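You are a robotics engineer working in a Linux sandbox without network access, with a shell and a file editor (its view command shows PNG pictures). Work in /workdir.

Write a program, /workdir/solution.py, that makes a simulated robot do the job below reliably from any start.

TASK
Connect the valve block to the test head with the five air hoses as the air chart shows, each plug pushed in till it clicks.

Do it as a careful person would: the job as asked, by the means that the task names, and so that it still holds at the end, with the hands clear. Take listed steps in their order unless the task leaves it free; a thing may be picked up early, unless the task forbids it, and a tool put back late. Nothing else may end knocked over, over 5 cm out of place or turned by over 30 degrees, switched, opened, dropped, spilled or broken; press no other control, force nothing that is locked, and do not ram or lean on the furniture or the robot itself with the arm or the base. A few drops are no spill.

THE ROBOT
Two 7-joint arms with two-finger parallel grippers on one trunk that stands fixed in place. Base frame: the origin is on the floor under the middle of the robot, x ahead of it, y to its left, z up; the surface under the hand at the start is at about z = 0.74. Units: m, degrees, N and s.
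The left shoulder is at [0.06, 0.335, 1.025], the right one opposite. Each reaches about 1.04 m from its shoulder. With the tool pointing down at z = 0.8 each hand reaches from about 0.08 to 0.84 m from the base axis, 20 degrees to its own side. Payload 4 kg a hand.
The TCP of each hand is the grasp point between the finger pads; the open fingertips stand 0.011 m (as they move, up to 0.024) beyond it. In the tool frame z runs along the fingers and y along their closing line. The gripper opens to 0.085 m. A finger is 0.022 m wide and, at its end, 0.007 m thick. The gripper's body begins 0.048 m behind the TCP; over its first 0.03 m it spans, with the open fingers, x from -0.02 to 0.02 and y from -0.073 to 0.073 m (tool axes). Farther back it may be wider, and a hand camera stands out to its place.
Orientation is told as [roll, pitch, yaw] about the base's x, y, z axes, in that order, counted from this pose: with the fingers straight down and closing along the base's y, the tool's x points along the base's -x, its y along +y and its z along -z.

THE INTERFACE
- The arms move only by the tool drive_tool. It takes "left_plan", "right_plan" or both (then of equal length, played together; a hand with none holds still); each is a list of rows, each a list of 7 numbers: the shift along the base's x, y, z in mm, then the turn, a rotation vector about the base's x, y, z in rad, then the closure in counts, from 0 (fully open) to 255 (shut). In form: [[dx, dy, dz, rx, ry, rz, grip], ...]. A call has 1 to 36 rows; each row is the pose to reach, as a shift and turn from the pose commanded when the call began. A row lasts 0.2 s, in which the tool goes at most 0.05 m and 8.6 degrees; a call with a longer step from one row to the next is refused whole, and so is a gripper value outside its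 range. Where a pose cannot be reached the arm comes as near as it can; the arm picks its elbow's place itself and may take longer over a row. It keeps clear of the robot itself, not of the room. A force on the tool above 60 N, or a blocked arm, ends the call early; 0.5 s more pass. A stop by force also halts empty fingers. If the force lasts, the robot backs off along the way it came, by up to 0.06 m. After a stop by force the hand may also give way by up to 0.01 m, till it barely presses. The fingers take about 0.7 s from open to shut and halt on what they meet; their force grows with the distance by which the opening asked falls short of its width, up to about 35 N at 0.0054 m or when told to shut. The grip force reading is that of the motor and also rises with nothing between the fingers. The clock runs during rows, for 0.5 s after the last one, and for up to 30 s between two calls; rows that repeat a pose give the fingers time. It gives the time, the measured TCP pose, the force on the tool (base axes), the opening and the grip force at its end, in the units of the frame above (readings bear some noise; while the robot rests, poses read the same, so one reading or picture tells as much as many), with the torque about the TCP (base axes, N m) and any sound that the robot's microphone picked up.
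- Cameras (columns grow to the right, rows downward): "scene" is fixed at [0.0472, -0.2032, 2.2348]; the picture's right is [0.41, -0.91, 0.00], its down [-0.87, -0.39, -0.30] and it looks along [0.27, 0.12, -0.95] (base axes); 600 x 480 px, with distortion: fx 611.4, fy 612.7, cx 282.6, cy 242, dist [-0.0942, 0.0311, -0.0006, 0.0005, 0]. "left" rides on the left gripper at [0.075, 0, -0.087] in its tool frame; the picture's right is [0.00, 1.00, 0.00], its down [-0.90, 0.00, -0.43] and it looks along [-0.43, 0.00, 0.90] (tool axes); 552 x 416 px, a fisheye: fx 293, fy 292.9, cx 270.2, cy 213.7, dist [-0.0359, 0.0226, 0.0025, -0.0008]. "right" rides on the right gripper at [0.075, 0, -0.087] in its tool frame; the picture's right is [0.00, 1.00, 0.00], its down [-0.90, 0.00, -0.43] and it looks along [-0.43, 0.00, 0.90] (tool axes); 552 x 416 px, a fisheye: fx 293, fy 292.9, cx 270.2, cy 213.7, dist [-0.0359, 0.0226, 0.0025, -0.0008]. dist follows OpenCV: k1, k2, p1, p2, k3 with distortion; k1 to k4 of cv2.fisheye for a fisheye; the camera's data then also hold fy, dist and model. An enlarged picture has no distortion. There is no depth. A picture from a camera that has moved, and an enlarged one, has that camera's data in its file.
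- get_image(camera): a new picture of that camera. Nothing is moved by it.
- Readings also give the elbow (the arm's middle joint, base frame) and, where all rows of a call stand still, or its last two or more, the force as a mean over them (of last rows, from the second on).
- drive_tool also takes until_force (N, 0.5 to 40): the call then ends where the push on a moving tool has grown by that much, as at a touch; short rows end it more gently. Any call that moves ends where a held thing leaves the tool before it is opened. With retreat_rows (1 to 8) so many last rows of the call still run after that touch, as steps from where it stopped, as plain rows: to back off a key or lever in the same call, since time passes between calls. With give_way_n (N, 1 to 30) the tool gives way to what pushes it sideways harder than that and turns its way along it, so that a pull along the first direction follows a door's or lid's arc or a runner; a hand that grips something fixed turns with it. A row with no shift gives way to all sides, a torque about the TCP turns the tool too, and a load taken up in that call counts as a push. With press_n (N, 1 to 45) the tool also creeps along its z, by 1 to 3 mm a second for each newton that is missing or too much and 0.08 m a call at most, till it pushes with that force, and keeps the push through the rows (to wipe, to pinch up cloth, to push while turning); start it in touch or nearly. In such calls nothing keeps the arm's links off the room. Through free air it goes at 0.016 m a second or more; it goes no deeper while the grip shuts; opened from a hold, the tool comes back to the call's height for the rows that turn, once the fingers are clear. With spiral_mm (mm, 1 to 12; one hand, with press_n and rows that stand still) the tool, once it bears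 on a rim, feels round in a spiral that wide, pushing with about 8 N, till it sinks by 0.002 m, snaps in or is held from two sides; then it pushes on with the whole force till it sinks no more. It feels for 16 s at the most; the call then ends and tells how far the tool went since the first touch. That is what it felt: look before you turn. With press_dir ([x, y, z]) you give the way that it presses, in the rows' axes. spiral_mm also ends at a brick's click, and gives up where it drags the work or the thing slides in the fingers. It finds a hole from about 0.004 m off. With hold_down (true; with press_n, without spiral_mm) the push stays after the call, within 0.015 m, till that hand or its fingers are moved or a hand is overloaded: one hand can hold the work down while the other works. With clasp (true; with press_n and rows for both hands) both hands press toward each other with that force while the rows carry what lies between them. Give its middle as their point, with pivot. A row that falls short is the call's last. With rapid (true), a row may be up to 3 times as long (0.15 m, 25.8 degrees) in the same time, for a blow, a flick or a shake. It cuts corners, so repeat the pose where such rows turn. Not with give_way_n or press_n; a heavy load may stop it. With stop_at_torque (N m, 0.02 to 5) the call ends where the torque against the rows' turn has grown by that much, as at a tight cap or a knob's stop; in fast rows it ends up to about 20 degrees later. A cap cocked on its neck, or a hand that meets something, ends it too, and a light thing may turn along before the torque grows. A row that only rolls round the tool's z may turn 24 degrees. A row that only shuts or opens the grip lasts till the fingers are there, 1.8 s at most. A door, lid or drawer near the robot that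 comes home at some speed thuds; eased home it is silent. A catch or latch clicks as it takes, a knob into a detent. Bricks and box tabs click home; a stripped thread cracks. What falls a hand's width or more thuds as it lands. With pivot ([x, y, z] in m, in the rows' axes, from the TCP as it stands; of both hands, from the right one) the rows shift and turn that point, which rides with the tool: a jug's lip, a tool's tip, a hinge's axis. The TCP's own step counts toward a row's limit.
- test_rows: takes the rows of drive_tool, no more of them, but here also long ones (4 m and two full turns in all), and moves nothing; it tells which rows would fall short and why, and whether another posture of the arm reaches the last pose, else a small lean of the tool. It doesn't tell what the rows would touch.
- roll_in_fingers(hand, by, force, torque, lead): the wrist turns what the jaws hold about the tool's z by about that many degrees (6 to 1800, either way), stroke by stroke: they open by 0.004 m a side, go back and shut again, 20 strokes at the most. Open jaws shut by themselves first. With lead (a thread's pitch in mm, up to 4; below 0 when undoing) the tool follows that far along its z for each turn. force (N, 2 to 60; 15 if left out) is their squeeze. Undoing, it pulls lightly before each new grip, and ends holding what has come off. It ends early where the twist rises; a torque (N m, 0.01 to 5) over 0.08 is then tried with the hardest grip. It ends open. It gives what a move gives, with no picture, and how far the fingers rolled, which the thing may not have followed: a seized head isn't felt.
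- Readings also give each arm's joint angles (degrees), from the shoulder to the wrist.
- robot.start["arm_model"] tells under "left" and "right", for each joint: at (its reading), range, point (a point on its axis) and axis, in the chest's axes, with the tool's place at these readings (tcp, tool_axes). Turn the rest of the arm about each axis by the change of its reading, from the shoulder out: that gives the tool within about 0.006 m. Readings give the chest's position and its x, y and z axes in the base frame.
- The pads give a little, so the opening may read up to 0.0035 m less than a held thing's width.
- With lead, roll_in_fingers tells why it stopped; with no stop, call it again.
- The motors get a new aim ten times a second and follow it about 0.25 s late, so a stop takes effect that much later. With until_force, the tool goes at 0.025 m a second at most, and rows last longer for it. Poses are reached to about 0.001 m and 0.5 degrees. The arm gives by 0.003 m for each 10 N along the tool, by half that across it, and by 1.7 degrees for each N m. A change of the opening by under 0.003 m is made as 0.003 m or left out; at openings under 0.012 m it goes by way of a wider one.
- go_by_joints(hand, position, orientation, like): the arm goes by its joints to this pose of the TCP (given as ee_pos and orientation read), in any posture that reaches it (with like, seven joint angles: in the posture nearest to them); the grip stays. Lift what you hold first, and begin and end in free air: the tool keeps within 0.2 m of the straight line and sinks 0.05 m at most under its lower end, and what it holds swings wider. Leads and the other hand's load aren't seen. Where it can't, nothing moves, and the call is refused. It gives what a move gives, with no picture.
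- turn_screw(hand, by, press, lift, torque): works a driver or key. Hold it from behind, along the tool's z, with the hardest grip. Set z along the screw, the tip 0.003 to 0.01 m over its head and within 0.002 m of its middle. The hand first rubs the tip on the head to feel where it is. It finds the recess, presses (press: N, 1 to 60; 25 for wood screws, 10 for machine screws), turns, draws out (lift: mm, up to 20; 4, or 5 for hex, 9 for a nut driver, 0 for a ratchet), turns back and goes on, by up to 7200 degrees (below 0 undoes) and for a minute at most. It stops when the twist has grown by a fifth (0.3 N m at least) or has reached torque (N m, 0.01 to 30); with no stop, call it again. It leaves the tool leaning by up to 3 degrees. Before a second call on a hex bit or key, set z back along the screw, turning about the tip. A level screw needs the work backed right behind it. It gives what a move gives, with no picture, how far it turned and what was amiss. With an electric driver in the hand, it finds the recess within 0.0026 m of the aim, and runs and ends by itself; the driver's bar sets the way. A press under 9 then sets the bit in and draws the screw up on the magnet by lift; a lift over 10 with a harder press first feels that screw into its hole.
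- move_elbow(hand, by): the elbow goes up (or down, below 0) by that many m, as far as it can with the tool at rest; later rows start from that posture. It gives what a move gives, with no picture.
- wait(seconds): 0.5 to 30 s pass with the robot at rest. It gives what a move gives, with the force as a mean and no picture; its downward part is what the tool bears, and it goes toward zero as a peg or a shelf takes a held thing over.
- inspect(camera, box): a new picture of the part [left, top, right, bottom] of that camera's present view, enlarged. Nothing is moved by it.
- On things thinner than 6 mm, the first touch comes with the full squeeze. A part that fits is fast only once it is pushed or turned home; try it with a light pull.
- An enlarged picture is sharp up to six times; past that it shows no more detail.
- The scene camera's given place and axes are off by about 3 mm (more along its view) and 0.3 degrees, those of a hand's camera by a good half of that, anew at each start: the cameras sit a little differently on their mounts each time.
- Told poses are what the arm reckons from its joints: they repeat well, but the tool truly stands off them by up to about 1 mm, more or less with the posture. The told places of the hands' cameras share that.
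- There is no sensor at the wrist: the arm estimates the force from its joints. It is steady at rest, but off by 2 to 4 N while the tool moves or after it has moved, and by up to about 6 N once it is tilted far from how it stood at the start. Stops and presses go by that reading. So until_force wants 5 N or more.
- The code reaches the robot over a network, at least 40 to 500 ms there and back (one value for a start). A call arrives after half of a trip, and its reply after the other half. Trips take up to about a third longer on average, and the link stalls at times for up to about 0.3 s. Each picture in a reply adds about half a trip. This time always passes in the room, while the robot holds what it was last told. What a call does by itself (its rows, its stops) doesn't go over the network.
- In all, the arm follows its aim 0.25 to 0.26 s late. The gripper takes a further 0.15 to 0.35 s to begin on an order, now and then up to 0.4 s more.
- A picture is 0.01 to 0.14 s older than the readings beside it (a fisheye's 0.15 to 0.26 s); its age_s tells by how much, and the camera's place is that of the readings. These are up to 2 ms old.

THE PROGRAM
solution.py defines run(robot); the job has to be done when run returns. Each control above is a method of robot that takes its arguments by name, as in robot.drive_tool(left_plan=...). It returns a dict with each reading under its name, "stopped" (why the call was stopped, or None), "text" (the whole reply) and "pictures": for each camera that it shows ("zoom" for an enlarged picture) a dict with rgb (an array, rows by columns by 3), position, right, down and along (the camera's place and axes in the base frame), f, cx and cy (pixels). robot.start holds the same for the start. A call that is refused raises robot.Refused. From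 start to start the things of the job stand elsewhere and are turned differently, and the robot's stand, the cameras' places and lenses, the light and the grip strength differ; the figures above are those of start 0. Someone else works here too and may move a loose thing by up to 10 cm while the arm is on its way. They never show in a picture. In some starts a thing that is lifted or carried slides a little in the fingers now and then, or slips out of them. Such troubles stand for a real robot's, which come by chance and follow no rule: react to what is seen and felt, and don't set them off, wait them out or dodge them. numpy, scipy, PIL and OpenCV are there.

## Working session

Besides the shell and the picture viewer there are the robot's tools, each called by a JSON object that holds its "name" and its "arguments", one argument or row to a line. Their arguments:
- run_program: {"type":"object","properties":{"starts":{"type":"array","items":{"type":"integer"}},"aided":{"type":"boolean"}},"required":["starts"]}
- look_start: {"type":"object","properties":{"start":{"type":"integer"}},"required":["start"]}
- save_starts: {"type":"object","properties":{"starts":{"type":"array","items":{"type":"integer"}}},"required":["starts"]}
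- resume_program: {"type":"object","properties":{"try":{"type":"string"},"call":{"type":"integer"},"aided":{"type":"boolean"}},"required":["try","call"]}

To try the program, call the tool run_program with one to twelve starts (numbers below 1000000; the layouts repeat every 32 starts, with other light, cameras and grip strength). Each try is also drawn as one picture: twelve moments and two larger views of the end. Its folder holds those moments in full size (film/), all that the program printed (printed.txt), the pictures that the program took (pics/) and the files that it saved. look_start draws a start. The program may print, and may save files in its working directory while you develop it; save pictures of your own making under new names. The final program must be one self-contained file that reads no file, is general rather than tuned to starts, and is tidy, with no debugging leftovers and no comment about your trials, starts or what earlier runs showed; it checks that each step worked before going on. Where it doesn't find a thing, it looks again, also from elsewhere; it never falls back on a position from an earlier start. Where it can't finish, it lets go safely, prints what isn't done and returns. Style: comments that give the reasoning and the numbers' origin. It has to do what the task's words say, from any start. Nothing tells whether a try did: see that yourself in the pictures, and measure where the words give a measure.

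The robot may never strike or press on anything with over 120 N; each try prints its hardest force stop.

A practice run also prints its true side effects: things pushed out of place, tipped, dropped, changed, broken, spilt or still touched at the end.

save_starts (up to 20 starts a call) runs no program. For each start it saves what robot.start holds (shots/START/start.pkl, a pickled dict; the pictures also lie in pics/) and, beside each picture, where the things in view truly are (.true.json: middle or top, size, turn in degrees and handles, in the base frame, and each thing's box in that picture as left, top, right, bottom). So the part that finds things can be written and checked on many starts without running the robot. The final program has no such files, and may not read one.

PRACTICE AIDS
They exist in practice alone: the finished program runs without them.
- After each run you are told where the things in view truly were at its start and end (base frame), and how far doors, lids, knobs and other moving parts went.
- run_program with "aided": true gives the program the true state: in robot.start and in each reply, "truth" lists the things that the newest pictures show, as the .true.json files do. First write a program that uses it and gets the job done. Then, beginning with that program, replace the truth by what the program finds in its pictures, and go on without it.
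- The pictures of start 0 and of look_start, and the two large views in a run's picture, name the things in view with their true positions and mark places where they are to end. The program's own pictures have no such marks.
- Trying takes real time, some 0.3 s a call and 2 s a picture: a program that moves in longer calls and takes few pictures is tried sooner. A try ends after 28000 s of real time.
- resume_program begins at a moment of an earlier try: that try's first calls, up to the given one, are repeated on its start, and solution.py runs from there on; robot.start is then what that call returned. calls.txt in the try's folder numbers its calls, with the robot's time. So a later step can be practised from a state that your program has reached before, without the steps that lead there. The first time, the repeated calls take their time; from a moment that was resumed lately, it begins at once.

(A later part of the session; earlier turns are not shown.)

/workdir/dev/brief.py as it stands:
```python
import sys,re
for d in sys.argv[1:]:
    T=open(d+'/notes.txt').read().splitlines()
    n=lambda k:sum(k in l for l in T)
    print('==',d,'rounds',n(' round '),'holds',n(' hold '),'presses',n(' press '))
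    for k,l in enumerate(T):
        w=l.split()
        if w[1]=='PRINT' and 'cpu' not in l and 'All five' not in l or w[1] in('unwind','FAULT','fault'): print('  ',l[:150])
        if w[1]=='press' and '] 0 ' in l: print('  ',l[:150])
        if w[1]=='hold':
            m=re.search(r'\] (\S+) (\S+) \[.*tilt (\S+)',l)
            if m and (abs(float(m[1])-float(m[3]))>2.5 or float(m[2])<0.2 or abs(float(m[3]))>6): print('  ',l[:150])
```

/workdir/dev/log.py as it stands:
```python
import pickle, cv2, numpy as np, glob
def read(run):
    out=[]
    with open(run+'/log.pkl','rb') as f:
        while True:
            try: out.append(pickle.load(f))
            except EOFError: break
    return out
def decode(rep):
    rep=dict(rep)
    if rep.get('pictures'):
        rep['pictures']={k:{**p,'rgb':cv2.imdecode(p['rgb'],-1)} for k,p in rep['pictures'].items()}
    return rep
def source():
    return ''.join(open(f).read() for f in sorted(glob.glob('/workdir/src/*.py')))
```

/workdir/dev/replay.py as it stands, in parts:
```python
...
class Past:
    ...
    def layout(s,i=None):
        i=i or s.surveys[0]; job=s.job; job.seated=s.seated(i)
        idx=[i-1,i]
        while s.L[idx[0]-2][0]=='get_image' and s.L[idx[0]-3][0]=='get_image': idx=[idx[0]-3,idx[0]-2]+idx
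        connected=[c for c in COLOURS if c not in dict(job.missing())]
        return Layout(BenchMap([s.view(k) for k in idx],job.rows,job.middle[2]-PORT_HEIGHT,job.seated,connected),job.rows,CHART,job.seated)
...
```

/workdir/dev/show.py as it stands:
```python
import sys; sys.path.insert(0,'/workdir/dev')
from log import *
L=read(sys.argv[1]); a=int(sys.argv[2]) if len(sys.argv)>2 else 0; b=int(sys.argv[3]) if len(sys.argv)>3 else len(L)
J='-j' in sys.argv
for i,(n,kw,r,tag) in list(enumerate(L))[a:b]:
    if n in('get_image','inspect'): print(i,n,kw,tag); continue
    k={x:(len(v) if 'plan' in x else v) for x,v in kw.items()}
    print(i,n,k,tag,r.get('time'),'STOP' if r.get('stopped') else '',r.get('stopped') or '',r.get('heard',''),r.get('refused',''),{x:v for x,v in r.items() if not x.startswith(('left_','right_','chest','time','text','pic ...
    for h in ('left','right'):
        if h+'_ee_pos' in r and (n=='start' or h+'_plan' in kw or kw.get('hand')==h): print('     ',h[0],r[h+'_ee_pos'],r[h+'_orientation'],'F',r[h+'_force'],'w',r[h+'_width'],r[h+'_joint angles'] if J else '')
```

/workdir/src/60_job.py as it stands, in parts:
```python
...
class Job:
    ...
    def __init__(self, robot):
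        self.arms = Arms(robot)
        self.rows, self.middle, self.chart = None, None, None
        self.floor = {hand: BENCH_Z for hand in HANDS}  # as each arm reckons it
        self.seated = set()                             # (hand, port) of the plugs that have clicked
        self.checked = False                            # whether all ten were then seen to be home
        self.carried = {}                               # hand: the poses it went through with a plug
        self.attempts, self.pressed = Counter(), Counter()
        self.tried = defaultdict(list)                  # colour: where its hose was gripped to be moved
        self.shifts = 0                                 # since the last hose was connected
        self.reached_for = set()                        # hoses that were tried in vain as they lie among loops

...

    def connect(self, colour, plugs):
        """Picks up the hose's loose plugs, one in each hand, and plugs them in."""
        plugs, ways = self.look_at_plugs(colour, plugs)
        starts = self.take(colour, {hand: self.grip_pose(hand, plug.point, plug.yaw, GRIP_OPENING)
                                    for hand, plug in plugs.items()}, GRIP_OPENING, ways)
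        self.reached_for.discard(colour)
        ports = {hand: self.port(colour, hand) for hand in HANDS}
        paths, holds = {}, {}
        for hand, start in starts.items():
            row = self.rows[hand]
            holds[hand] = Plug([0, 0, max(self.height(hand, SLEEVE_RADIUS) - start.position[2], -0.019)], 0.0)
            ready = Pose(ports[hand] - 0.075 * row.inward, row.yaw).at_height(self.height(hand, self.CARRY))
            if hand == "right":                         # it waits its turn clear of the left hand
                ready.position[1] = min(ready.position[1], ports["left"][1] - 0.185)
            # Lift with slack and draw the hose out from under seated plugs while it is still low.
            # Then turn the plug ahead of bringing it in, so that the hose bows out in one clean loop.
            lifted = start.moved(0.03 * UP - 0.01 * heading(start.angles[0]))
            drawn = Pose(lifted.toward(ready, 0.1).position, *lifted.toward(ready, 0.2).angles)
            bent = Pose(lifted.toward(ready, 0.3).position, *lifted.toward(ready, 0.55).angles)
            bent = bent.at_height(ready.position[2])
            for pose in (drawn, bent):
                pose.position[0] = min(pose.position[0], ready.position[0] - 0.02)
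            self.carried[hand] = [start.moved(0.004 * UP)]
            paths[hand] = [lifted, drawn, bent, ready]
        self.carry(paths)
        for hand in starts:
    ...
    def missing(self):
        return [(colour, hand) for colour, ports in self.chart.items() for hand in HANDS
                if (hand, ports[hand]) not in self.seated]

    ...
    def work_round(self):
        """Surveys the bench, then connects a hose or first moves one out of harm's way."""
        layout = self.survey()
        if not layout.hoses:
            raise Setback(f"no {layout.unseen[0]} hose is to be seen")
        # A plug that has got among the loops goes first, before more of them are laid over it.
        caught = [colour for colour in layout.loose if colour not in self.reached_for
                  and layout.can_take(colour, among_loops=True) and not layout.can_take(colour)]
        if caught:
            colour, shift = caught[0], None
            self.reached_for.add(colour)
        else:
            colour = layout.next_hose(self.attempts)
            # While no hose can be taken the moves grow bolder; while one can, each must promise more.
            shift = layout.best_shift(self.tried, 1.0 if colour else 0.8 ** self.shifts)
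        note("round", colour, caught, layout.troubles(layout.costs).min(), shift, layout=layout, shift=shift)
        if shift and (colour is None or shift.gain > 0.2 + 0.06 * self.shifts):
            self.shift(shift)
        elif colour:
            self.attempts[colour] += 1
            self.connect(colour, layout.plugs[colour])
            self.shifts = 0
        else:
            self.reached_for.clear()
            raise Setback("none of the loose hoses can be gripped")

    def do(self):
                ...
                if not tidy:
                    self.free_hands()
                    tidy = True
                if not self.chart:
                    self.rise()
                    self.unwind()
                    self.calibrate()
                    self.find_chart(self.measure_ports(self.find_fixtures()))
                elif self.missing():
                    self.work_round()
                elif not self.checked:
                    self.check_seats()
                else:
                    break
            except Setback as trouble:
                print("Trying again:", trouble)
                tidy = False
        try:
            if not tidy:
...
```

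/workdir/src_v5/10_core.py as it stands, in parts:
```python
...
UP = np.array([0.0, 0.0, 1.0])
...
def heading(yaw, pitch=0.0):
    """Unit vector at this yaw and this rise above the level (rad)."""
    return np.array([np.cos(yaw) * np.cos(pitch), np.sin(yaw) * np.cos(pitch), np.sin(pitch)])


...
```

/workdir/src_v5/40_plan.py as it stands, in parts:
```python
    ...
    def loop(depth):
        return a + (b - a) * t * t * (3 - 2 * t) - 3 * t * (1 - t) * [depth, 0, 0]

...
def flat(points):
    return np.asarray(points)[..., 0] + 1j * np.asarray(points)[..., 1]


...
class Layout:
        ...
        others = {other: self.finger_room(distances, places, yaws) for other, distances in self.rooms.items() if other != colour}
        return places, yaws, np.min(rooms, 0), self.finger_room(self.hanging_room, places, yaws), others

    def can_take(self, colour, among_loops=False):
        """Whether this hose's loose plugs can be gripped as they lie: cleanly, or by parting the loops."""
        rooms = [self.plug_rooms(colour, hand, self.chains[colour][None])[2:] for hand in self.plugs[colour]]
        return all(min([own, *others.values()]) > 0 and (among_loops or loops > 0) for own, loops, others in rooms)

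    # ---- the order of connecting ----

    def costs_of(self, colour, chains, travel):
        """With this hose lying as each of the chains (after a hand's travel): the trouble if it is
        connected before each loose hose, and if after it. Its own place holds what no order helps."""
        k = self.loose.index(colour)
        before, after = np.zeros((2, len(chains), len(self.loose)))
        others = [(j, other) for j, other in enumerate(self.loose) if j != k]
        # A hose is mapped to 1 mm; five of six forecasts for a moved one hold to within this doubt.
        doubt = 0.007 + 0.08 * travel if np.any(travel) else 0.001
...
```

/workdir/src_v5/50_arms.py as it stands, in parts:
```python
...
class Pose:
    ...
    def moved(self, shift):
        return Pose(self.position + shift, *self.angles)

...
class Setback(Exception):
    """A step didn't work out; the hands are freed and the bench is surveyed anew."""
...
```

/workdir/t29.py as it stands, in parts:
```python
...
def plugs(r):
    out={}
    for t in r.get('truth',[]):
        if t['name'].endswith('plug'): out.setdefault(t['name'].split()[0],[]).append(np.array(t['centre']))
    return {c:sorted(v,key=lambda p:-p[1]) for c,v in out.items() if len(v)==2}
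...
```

{"name": "resume_program", "arguments": {
  "try": "runs/028_start35",
  "call": 99,
  "aided": true
}}

```text
start 35: the program ran to its end; ended at 258 s after 18 calls; force stops 0; side effects: ah red a is still touched; ah red b is still touched; picture: runs/030_start35/film.png
truly, at the start (base frame, m): blue air hose middle [0.283, -0.124, 0.744]; blue hose plug middle [0.295, 0.16, 0.748], turned 177.0 degrees; blue hose plug middle [0.27, -0.409, 0.748], turned -3.0 degrees; red air hose middle [0.318, 0.018, 0.744]; red hose plug middle [0.306, 0.303, 0.748], turned -178.0 degrees; red hose plug middle [0.329, -0.267, 0.748], turned 2.0 degrees; green air hose middle [0.466, 0.009, 0.746]; green hose plug middle [0.463, 0.294, 0.748], turned 176.0 degrees; green hose plug middle [0.476, -0.275, 0.748], turned 2.0 degrees; yellow air hose middle [0.41, 0.051, 0.744]; yellow hose plug middle [0.429, 0.336, 0.748], turned 176.0 degrees; yellow hose plug middle [0.391, -0.233, 0.748], turned -4.0 degrees; white air hose middle [0.466, -0.124, 0.744]; white hose plug middle [0.494, 0.159, 0.748], turned 174.0 degrees; white hose plug middle [0.442, -0.408, 0.748], turned -3.0 degrees
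truly, at the end (base frame, m): blue air hose middle [0.283, -0.124, 0.744]; blue hose plug middle [0.295, 0.16, 0.748], turned 177.0 degrees; blue hose plug middle [0.27, -0.409, 0.748], turned -3.0 degrees; red air hose middle [0.341, 0.004, 0.791]; red hose plug middle [0.464, 0.151, 0.833], turned 90.0 degrees; red hose plug middle [0.465, -0.143, 0.833], turned 90.0 degrees; green air hose middle [0.441, -0.047, 0.77]; green hose plug middle [0.52, 0.008, 0.792], turned 90.0 degrees; green hose plug middle [0.52, -0.18, 0.792], turned 90.0 degrees; yellow air hose middle [0.397, -0.05, 0.766]; yellow hose plug middle [0.52, 0.116, 0.792], turned 90.0 degrees; yellow hose plug middle [0.52, -0.216, 0.792], turned 90.0 degrees; white air hose middle [0.46, -0.032, 0.744]; white hose plug middle [0.533, 0.243, 0.748], turned 165.0 degrees; white hose plug middle [0.384, -0.307, 0.748], turned -17.0 degrees; air chart middle [0.738, 0.245, 0.873], turned -71.0 degrees
Not done: the red hose's left plug, the red hose's right plug, the blue hose's left plug, the blue hose's right plug, the white hose's left plug, the white hose's right plug
cpu 0.3
```

```bash
cd /workdir && cat runs/030_start35/notes.txt | sed 's/, \[\[[^)]*)/)/g' | cut -c1-200; python dev/show.py runs/030_start35 | grep " F " | cut -c1-130
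```

```text
[4] 0 0.5 [0.308, 0.29, 0.808] [('red', [0.318, 0.018, 0.772]), ('blu', [0.283, -0.124, 0.744])]
[6] 0 1 [0.307, 0.287, 0.85] [('red', [0.317, 0.018, 0.805]), ('blu', [0.283, -0.124, 0.744])]
[8] 1 0.5 [0.315, 0.281, 0.85] [('red', [0.309, 0.017, 0.798]), ('blu', [0.283, -0.124, 0.744])]
[10] 1 1 [0.323, 0.274, 0.85] [('red', [0.298, 0.016, 0.796]), ('blu', [0.283, -0.124, 0.744])]
[12] 2 0.5 [0.337, 0.261, 0.851] [('red', [0.288, 0.014, 0.798]), ('blu', [0.283, -0.124, 0.744])]
[14] 2 1 [0.351, 0.246, 0.849] [('red', [0.284, 0.012, 0.8]), ('blu', [0.283, -0.124, 0.744])]
[16] 3 0.5 [0.403, 0.199, 0.85] [('red', [0.306, 0.008, 0.795]), ('blu', [0.283, -0.124, 0.744])]
[18] 3 1 [0.454, 0.151, 0.85] [('red', [0.341, 0.004, 0.791]), ('blu', [0.283, -0.124, 0.744])]
[18] PRINT Not done: the red hose's left plug, the red hose's right plug, the blue hose's left plug, the blue hose's right plug, the white hose's left plug, the white hose's right plug
[18] PRINT cpu 0.3
      l [0.3075, 0.2926, 0.765] [0.1, -0.1, 92.2] F [0.1, 1.0, 0.4] w 0.0161 
      r [0.3289, -0.2562, 0.7643] [-0.1, -0.1, -87.5] F [-0.4, 0.5, 0.1] w 0.0156 
      l [0.3078, 0.2903, 0.808] [0.0, -0.1, 92.2] F [0.2, -1.1, -0.6] w 0.0161 
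      r [0.3288, -0.2542, 0.8073] [-0.1, -0.1, -87.5] F [0.8, 1.8, -0.5] w 0.0156 
      l [0.3074, 0.2873, 0.8501] [0.1, -0.1, 92.2] F [-2.0, 0.4, -0.4] w 0.0161 
      r [0.3287, -0.2502, 0.8491] [-0.1, -0.1, -87.5] F [0.6, 0.6, -0.5] w 0.0156 
      l [0.3153, 0.2807, 0.8498] [0.0, -0.1, 83.0] F [-0.6, 0.1, -0.2] w 0.0161 
      r [0.3352, -0.2465, 0.849] [0.0, 0.3, -79.0] F [-0.2, 0.2, 0.4] w 0.0156 
      l [0.3227, 0.274, 0.8497] [0.0, -0.2, 73.6] F [-1.0, 2.0, -0.6] w 0.0161 
      r [0.3407, -0.24, 0.849] [-0.2, -0.2, -70.0] F [0.3, -1.5, -0.2] w 0.0156 
      l [0.3373, 0.2608, 0.8506] [0.3, -0.1, 57.7] F [-0.8, 1.0, -3.3] w 0.0156 
      r [0.355, -0.2301, 0.8491] [0.0, -0.2, -54.7] F [0.4, 0.0, -0.1] w 0.0156 
      l [0.3513, 0.2464, 0.8492] [0.0, 0.3, 41.6] F [-0.6, 0.4, -1.8] w 0.0156 
      r [0.3657, -0.2186, 0.8494] [0.0, -0.2, -39.5] F [-0.4, -1.1, -0.4] w 0.0161 
      l [0.4033, 0.1991, 0.8499] [0.0, -0.2, 20.9] F [-1.5, -0.1, -1.1] w 0.0156 
      r [0.4108, -0.1805, 0.8493] [-0.1, 0.2, -19.7] F [0.0, 0.8, 0.0] w 0.0161 
      l [0.454, 0.1508, 0.8503] [0.3, 0.0, 0.2] F [-0.6, 0.6, -0.8] w 0.0161 
      r [0.455, -0.143, 0.8497] [0.1, 0.0, 0.0] F [1.2, -0.8, -0.3] w 0.0161 
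```

```bash
cd /workdir && python - <<'EOF'
s=open('src/40_plan.py').read()
s=s.replace('''    # ---- the order of connecting ----
''','''    def headroom(self, colour):
        """How high this hose's plugs can be lifted where they lie: less if it runs under couplers or seated plugs."""
        offsets = self.chains[colour] - flat(self.bench.middle)
        nearest = -offsets.real[abs(offsets.imag) < 0.24].max(initial=-1.0)
        return np.interp(nearest, [0.04, 0.15] if self.seated else [0.005, 0.02], [0.03, 0.085])

    # ---- the order of connecting ----
''')
open('src/40_plan.py','w').write(s)
s=open('src/60_job.py').read()
s=s.replace("def connect(self, colour, plugs):","def connect(self, colour, plugs, headroom):")
s=s.replace("""            # Lift with slack and draw the hose out from under seated plugs while it is still low.
            # Then turn the plug ahead of bringing it in, so that the hose bows out in one clean loop.
            lifted = start.moved(0.03 * UP - 0.01 * heading(start.angles[0]))
""","""            # Lift the hose with little slack: bowing out on the bench, it would sweep its neighbours along.
            # Then turn the plug ahead of bringing it in, so that the hose makes one clean loop.
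            lifted = start.moved(headroom * UP - 0.006 * heading(start.angles[0]))
""")
s=s.replace("self.connect(colour, layout.plugs[colour])","self.connect(colour, layout.plugs[colour], layout.headroom(colour))")
s=s.replace("""        if not layout.hoses:
            raise Setback(f"no {layout.unseen[0]} hose is to be seen")
""","""        self.blind = 0 if layout.hoses else self.blind + 1
        if self.blind:
            raise Setback(f"no {layout.unseen[0]} hose is to be seen")
""")
s=s.replace("""        self.reached_for = set() ""","""        self.blind = 0                                  # surveys in a row that showed no loose hose
        self.reached_for = set() """)
s=s.replace("elif self.missing():\n                    self.work_round()\n                elif not self.checked:","elif self.missing() and self.blind < 3:\n                    self.work_round()\n                elif not self.missing() and not self.checked:")
open('src/60_job.py','w').write(s)
EOF
./build.sh; python dev/brief.py runs/028*
```

```text
== runs/028_start33 rounds 7 holds 10 presses 10
== runs/028_start34 rounds 7 holds 10 presses 11
   [0] unwind right [31.5, 25.1, 58.1, 85.0, -21.3, 81.7, -152.7]
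   [42] press yellow left [ 9.3 -0.4 -1.6] [ 0.2 -2.3 -0.1] 0  [ 10.2  -0.  -17.7] tilt -2 yaw 90.0
== runs/028_start35 rounds 6 holds 8 presses 8
   [84] PRINT Trying again: stopped in row 2 (right hand): the held thing left the tool; the commanded pose is now the measured one
   [120] unwind left [-74.8, 31.1, -110.1, 110.4, 29.3, 81.9, 137.1]
   [155] PRINT Trying again: no blue hose is to be seen
   [165] PRINT Trying again: no blue hose is to be seen
   [175] PRINT Trying again: no blue hose is to be seen
   [185] PRINT Trying again: no blue hose is to be seen
   [195] PRINT Trying again: no blue hose is to be seen
   [205] PRINT Trying again: no blue hose is to be seen
   [215] PRINT Trying again: no blue hose is to be seen
   [225] PRINT Trying again: no blue hose is to be seen
   [235] PRINT Trying again: no blue hose is to be seen
   [245] PRINT Trying again: no blue hose is to be seen
   [255] PRINT Trying again: no blue hose is to be seen
   [265] PRINT Trying again: no blue hose is to be seen
   [275] PRINT Trying again: no blue hose is to be seen
   [285] PRINT Trying again: no blue hose is to be seen
   [295] PRINT Trying again: no blue hose is to be seen
   [305] PRINT Trying again: no blue hose is to be seen
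   [315] PRINT Trying again: no blue hose is to be seen
   [325] PRINT Trying again: no blue hose is to be seen
   [335] PRINT Trying again: no blue hose is to be seen
   [345] PRINT Trying again: no blue hose is to be seen
   [355] PRINT Trying again: no blue hose is to be seen
   [365] PRINT Trying again: no blue hose is to be seen
   [375] PRINT Trying again: no blue hose is to be seen
   [385] PRINT Trying again: no blue hose is to be seen
   [395] PRINT Trying again: no blue hose is to be seen
   [405] PRINT Trying again: no blue hose is to be seen
   [415] PRINT Trying again: no blue hose is to be seen
   [417] PRINT Not done: the blue hose's left plug, the blue hose's right plug
== runs/028_start36 rounds 8 holds 10 presses 12
   [21] PRINT Trying again: the right fingers shut on 18.4 mm
   [49] press green left [ 7.9 -0.6  1.4] [-0.3  1.1  0.4] 0 d from two [ 10.7  -0.2 -17.1] tilt -5 yaw 90.0
   [142] press red right [9.5 0.  0.5] [0.8 1.4 0.6] 0  [ 10.8  -0.5 -16. ] tilt -1 yaw 91.0
== runs/028_start37 rounds 7 holds 10 presses 10
   [87] unwind right [-169.6, -3.3, -173.8, 104.4, -0.4, 72.2, 175.6]
== runs/028_start40 rounds 9 holds 10 presses 10
   [36] PRINT Trying again: stopped in row 2 (left hand): the held thing left the tool; the commanded pose is now the measured one
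   [76] PRINT Trying again: stopped in row 3 (right hand): the held thing left the tool; the commanded pose is now the measured one
```

{"name": "run_program", "arguments": {
  "starts": [67,38,39,41,42,43],
  "aided": true
}}

```text
start 67: the program ran to its end; ended at 350 s after 168 calls; force stops 0; side effects: none; picture: runs/031_start67/film.png
truly, at the start (base frame, m): blue air hose middle [0.283, -0.124, 0.744]; blue hose plug middle [0.295, 0.16, 0.748], turned 177.0 degrees; blue hose plug middle [0.27, -0.409, 0.748], turned -3.0 degrees; red air hose middle [0.318, 0.018, 0.744]; red hose plug middle [0.306, 0.303, 0.748], turned -178.0 degrees; red hose plug middle [0.329, -0.267, 0.748], turned 2.0 degrees; green air hose middle [0.466, 0.009, 0.746]; green hose plug middle [0.463, 0.294, 0.748], turned 176.0 degrees; green hose plug middle [0.476, -0.275, 0.748], turned 2.0 degrees; yellow air hose middle [0.41, 0.051, 0.744]; yellow hose plug middle [0.429, 0.336, 0.748], turned 176.0 degrees; yellow hose plug middle [0.391, -0.233, 0.748], turned -4.0 degrees; white air hose middle [0.466, -0.124, 0.744]; white hose plug middle [0.494, 0.159, 0.748], turned 174.0 degrees; white hose plug middle [0.442, -0.408, 0.748], turned -3.0 degrees; air chart middle [0.738, 0.245, 0.873], turned -71.0 degrees
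truly, at the end (base frame, m): blue air hose middle [0.378, -0.011, 0.768]; blue hose plug middle [0.52, 0.08, 0.792], turned 90.0 degrees; blue hose plug middle [0.52, -0.108, 0.792], turned 90.0 degrees; red air hose middle [0.389, 0.004, 0.768]; red hose plug middle [0.52, 0.152, 0.792], turned 90.0 degrees; red hose plug middle [0.52, -0.144, 0.792], turned 90.0 degrees; green air hose middle [0.382, -0.082, 0.765]; green hose plug middle [0.52, 0.008, 0.792], turned 89.0 degrees; green hose plug middle [0.52, -0.18, 0.792], turned 90.0 degrees; yellow air hose middle [0.397, -0.05, 0.765]; yellow hose plug middle [0.52, 0.116, 0.792], turned 90.0 degrees; yellow hose plug middle [0.52, -0.216, 0.792], turned 90.0 degrees; white air hose middle [0.391, -0.103, 0.77]; white hose plug middle [0.52, 0.044, 0.792], turned 90.0 degrees; white hose plug middle [0.52, -0.252, 0.792], turned 91.0 degrees; air chart middle [0.738, 0.245, 0.873], turned -71.0 degrees
All five hoses are connected as the chart shows.
cpu 23.8

start 38: the program ran to its end; ended at 416 s after 170 calls; force stops 0; side effects: none; picture: runs/031_start38/film.png
truly, at the start (base frame, m): blue air hose middle [0.343, 0.045, 0.744]; blue hose plug middle [0.375, 0.328, 0.748], turned 173.0 degrees; blue hose plug middle [0.31, -0.238, 0.748], turned -6.0 degrees; red air hose middle [0.494, -0.134, 0.748]; red hose plug middle [0.555, 0.144, 0.748], turned 170.0 degrees; red hose plug middle [0.416, -0.408, 0.748], turned -17.0 degrees; green air hose middle [0.467, -0.17, 0.745]; green hose plug middle [0.416, 0.105, 0.748], turned 176.0 degrees; green hose plug middle [0.557, -0.438, 0.748], turned 15.0 degrees; yellow air hose middle [0.497, 0.039, 0.744]; yellow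 hose plug middle [0.452, 0.321, 0.748], turned -170.0 degrees; yellow hose plug middle [0.544, -0.242, 0.748], turned 7.0 degrees; white air hose middle [0.489, -0.074, 0.745]; white hose plug middle [0.483, 0.21, 0.748], turned 175.0 degrees; white hose plug middle [0.488, -0.358, 0.748], turned -6.0 degrees
truly, at the end (base frame, m): blue air hose middle [0.428, -0.012, 0.768]; blue hose plug middle [0.57, 0.08, 0.792], turned 90.0 degrees; blue hose plug middle [0.57, -0.108, 0.792], turned 90.0 degrees; red air hose middle [0.445, -0.006, 0.768]; red hose plug middle [0.57, 0.152, 0.792], turned 90.0 degrees; red hose plug middle [0.57, -0.144, 0.792], turned 90.0 degrees; green air hose middle [0.435, -0.079, 0.769]; green hose plug middle [0.57, 0.008, 0.792], turned 90.0 degrees; green hose plug middle [0.57, -0.18, 0.792], turned 91.0 degrees; yellow air hose middle [0.448, -0.062, 0.767]; yellow hose plug middle [0.57, 0.116, 0.792], turned 90.0 degrees; yellow hose plug middle [0.57, -0.216, 0.791], turned 90.0 degrees; white air hose middle [0.44, -0.092, 0.769]; white hose plug middle [0.57, 0.044, 0.792], turned 90.0 degrees; white hose plug middle [0.57, -0.252, 0.792], turned 90.0 degrees; air chart middle [0.827, 0.226, 0.873], turned -93.0 degrees
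All five hoses are connected as the chart shows.
cpu 29.8

start 39: the program ran to its end; ended at 371 s after 183 calls; force stops 0; side effects: none; picture: runs/031_start39/film.png
truly, at the start (base frame, m): blue air hose middle [0.366, 0.025, 0.744]; blue hose plug middle [0.361, 0.31, 0.748], turned -179.0 degrees; blue hose plug middle [0.371, -0.26, 0.748], turned 1.0 degrees; red air hose middle [0.413, 0.044, 0.744]; red hose plug middle [0.405, 0.329, 0.748], turned -178.0 degrees; red hose plug middle [0.421, -0.241, 0.748], turned 2.0 degrees; green air hose middle [0.577, 0.126, 0.744]; green hose plug middle [0.551, 0.41, 0.748], turned -175.0 degrees; green hose plug middle [0.601, -0.158, 0.748], turned 5.0 degrees; yellow air hose middle [0.538, -0.07, 0.745]; yellow hose plug middle [0.614, 0.205, 0.748], turned 162.0 degrees; yellow hose plug middle [0.484, -0.349, 0.748], turned -5.0 degrees; white air hose middle [0.507, 0.066, 0.745]; white hose plug middle [0.476, 0.347, 0.748], turned -177.0 degrees; white hose plug middle [0.6, -0.199, 0.748], turned 32.0 degrees; air chart middle [0.833, 0.234, 0.873], turned -88.0 degrees
truly, at the end (base frame, m): blue air hose middle [0.478, 0.039, 0.769]; blue hose plug middle [0.62, 0.13, 0.792], turned 90.0 degrees; blue hose plug middle [0.62, -0.058, 0.792], turned 90.0 degrees; red air hose middle [0.489, 0.055, 0.768]; red hose plug middle [0.62, 0.202, 0.792], turned 90.0 degrees; red hose plug middle [0.62, -0.094, 0.792], turned 90.0 degrees; green air hose middle [0.49, -0.003, 0.765]; green hose plug middle [0.62, 0.058, 0.792], turned 89.0 degrees; green hose plug middle [0.62, -0.13, 0.792], turned 90.0 degrees; yellow air hose middle [0.495, -0.005, 0.768]; yellow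 hose plug middle [0.62, 0.166, 0.792], turned 90.0 degrees; yellow hose plug middle [0.62, -0.166, 0.792], turned 90.0 degrees; white air hose middle [0.494, -0.049, 0.772]; white hose plug middle [0.62, 0.094, 0.792], turned -90.0 degrees; white hose plug middle [0.62, -0.202, 0.792], turned -90.0 degrees; air chart middle [0.833, 0.234, 0.873], turned -88.0 degrees
All five hoses are connected as the chart shows.
cpu 29.2

start 41: the program ran to its end; ended at 323 s after 153 calls; force stops 0; side effects: none; picture: runs/031_start41/film.png
truly, at the start (base frame, m): blue air hose middle [0.314, 0.077, 0.746]; blue hose plug middle [0.352, 0.355, 0.748], turned -175.0 degrees; blue hose plug middle [0.235, -0.195, 0.748], turned -14.0 degrees; red air hose middle [0.287, 0.019, 0.744]; red hose plug middle [0.283, 0.302, 0.748], turned 172.0 degrees; red hose plug middle [0.294, -0.264, 0.748], turned -6.0 degrees; green air hose middle [0.426, -0.066, 0.744]; green hose plug middle [0.456, 0.215, 0.748], turned -177.0 degrees; green hose plug middle [0.388, -0.346, 0.748], turned 1.0 degrees; yellow air hose middle [0.5, 0.013, 0.744]; yellow hose plug middle [0.518, 0.297, 0.748], turned 176.0 degrees; yellow hose plug middle [0.482, -0.271, 0.748], turned -4.0 degrees; white air hose middle [0.399, 0.01, 0.745]; white hose plug middle [0.385, 0.294, 0.748], turned 176.0 degrees; white hose plug middle [0.446, -0.27, 0.748], turned 12.0 degrees; air chart middle [0.78, 0.334, 0.873], turned -103.0 degrees
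truly, at the end (base frame, m): blue air hose middle [0.379, 0.037, 0.766]; blue hose plug middle [0.52, 0.13, 0.792], turned 90.0 degrees; blue hose plug middle [0.52, -0.058, 0.792], turned 90.0 degrees; red air hose middle [0.389, 0.056, 0.772]; red hose plug middle [0.52, 0.202, 0.792], turned 90.0 degrees; red hose plug middle [0.52, -0.094, 0.792], turned 90.0 degrees; green air hose middle [0.384, -0.037, 0.77]; green hose plug middle [0.52, 0.058, 0.792], turned 90.0 degrees; green hose plug middle [0.52, -0.13, 0.792], turned 90.0 degrees; yellow air hose middle [0.397, -0.002, 0.765]; yellow hose plug middle [0.52, 0.166, 0.792], turned 90.0 degrees; yellow hose plug middle [0.52, -0.166, 0.792], turned 90.0 degrees; white air hose middle [0.39, -0.053, 0.766]; white hose plug middle [0.52, 0.094, 0.792], turned 90.0 degrees; white hose plug middle [0.52, -0.202, 0.792], turned 90.0 degrees
All five hoses are connected as the chart shows.
cpu 16.3

start 42: the program ran to its end; ended at 413 s after 173 calls; force stops 0; side effects: none; picture: runs/031_start42/film.png
truly, at the start (base frame, m): blue air hose middle [0.318, 0.041, 0.744]; blue hose plug middle [0.315, 0.326, 0.748], turned -180.0 degrees; blue hose plug middle [0.32, -0.244, 0.748], turned 0.0 degrees; red air hose middle [0.398, 0.107, 0.744]; red hose plug middle [0.426, 0.391, 0.748], turned 174.0 degrees; red hose plug middle [0.37, -0.177, 0.748], turned -6.0 degrees; green air hose middle [0.503, -0.102, 0.746]; green hose plug middle [0.563, 0.176, 0.748], turned 163.0 degrees; green hose plug middle [0.473, -0.384, 0.748], turned -4.0 degrees; yellow air hose middle [0.532, 0.109, 0.744]; yellow hose plug middle [0.525, 0.394, 0.748], turned -179.0 degrees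; yellow hose plug middle [0.539, -0.176, 0.748], turned 1.0 degrees; white air hose middle [0.512, 0.038, 0.744]; white hose plug middle [0.51, 0.323, 0.748], turned 177.0 degrees; white hose plug middle [0.513, -0.246, 0.748], turned -1.0 degrees
truly, at the end (base frame, m): blue air hose middle [0.428, 0.037, 0.77]; blue hose plug middle [0.57, 0.13, 0.792], turned 90.0 degrees; blue hose plug middle [0.57, -0.058, 0.792], turned 90.0 degrees; red air hose middle [0.445, 0.03, 0.77]; red hose plug middle [0.57, 0.202, 0.792], turned 91.0 degrees; red hose plug middle [0.57, -0.094, 0.792], turned 91.0 degrees; green air hose middle [0.431, -0.029, 0.768]; green hose plug middle [0.57, 0.058, 0.792], turned 89.0 degrees; green hose plug middle [0.57, -0.13, 0.792], turned 90.0 degrees; yellow air hose middle [0.447, -0.004, 0.767]; yellow hose plug middle [0.57, 0.166, 0.792], turned 91.0 degrees; yellow hose plug middle [0.57, -0.166, 0.792], turned 90.0 degrees; white air hose middle [0.451, -0.022, 0.768]; white hose plug middle [0.57, 0.094, 0.792], turned 89.0 degrees; white hose plug middle [0.57, -0.202, 0.792], turned 89.0 degrees; air chart middle [0.818, 0.278, 0.873], turned -101.0 degrees
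All five hoses are connected as the chart shows.
cpu 30.2

start 43: the program ran to its end; ended at 467 s after 208 calls; force stops 0; side effects: none; picture: runs/031_start43/film.png
truly, at the start (base frame, m): blue air hose middle [0.372, -0.19, 0.746]; blue hose plug middle [0.526, 0.027, 0.749], turned 122.0 degrees; blue hose plug middle [0.333, -0.462, 0.748], turned 1.0 degrees; red air hose middle [0.337, -0.061, 0.744]; red hose plug middle [0.31, 0.222, 0.748], turned -180.0 degrees; red hose plug middle [0.367, -0.345, 0.748], turned 4.0 degrees; green air hose middle [0.383, -0.174, 0.744]; green hose plug middle [0.395, 0.11, 0.748], turned 178.0 degrees; green hose plug middle [0.372, -0.459, 0.748], turned -2.0 degrees; yellow air hose middle [0.545, -0.077, 0.744]; yellow hose plug middle [0.571, 0.207, 0.748], turned 175.0 degrees; yellow hose plug middle [0.523, -0.361, 0.748], turned -4.0 degrees; white air hose middle [0.524, -0.175, 0.744]; white hose plug middle [0.549, 0.109, 0.748], turned 176.0 degrees; white hose plug middle [0.498, -0.459, 0.748], turned -4.0 degrees; air chart middle [0.795, 0.202, 0.873], turned -71.0 degrees
truly, at the end (base frame, m): blue air hose middle [0.43, -0.107, 0.766]; blue hose plug middle [0.57, -0.02, 0.792], turned 90.0 degrees; blue hose plug middle [0.57, -0.208, 0.792], turned 90.0 degrees; red air hose middle [0.438, -0.095, 0.774]; red hose plug middle [0.57, 0.052, 0.792], turned 90.0 degrees; red hose plug middle [0.57, -0.244, 0.792], turned 90.0 degrees; green air hose middle [0.429, -0.185, 0.767]; green hose plug middle [0.57, -0.092, 0.792], turned 90.0 degrees; green hose plug middle [0.57, -0.28, 0.792], turned 90.0 degrees; yellow air hose middle [0.447, -0.152, 0.764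]; yellow hose plug middle [0.57, 0.016, 0.792], turned 90.0 degrees; yellow hose plug middle [0.57, -0.316, 0.792], turned 90.0 degrees; white air hose middle [0.441, -0.2, 0.766]; white hose plug middle [0.57, -0.056, 0.792], turned 90.0 degrees; white hose plug middle [0.57, -0.352, 0.792], turned 90.0 degrees; air chart middle [0.795, 0.202, 0.873], turned -71.0 degrees
Trying again: stopped in row 2 (right hand): the force on the tool changed by as much as was asked; the commanded pose now lies on the row's line, as far along as the tool got
All five hoses are connected as the chart shows.
cpu 37.3
```

```bash
cd /workdir && python dev/brief.py runs/031*; python t29.py runs/031*
```

```text
== runs/031_start38 rounds 7 holds 10 presses 10
   [80] hold red right [ 13.5   0.3 -17. ] 8.44 0.43347475 [ 12.9  -0.5 -15.3] tilt 8 yaw 103.0
   [130] hold yellow right [ 11.   -0.1 -15.1] 11.4 0.38460284 [ 11.8  -0.3 -15.7] tilt 13 yaw 90.0
== runs/031_start39 rounds 8 holds 10 presses 10
== runs/031_start41 rounds 5 holds 10 presses 10
   [115] unwind right [-123.5, -7.9, -131.3, 101.8, -6.2, 73.2, 173.6]
== runs/031_start42 rounds 7 holds 10 presses 11
   [99] press white left [10.2 -0.2 -1.2] [-0.2  2.7  0.2] 0 d from two [  9.2  -0.1 -17.5] tilt 1 yaw 90.0
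== runs/031_start43 rounds 10 holds 10 presses 11
   [0] unwind right [17.3, 23.4, 56.1, 75.7, -19.3, 90.6, -143.7]
   [69] PRINT Trying again: stopped in row 2 (right hand): the force on the tool changed by as much as was asked; the commanded pose now lies on the row'
   [86] press yellow left [9.5 0.2 1.1] [-0.1 -0.3  0.8] 0  [ 11.2   0.5 -18. ] tilt -1 yaw 90.0
== runs/031_start67 rounds 7 holds 10 presses 10
031_start38 39 green at -0.096 other red gap -0.022 moved [-5. 10.] [-44.  24.]
031_start38 87 white at -0.092 other yellow gap 0.003 moved [0. 0.] [0. 0.]
031_start39 50 green at -0.094 other yellow gap -0.002 moved [-16.  -8.] [-1. -1.]
031_start39 50 green at -0.094 other white gap 0.024 moved [0. 0.] [0. 0.]
031_start39 74 white at -0.118 other yellow gap -0.017 moved [-13. -17.] [ 8. -3.]
031_start39 126 red at -0.217 other blue gap 0.047 moved [0. 0.] [0. 0.]
031_start41 93 blue at -0.237 other red gap 0.006 moved [-2.  1.] [ 0. -1.]
031_start42 87 white at -0.068 other yellow gap -0.006 moved [-51. -42.] [  9. -11.]
031_start43 74 yellow at -0.033 other white gap 0.044 moved [0. 0.] [0. 0.]
031_start43 101 white at -0.077 other blue gap 0.102 moved [  0. -15.] [ -3. -20.]
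031_start43 125 blue at -0.181 other green gap 0.017 moved [-20.  -6.] [ 0. -1.]
031_start43 151 green at -0.207 other red gap 0.040 moved [1. 0.] [-3. -1.]
031_start67 111 red at -0.213 other blue gap 0.035 moved [0. 0.] [0. 0.]
24 carries
```

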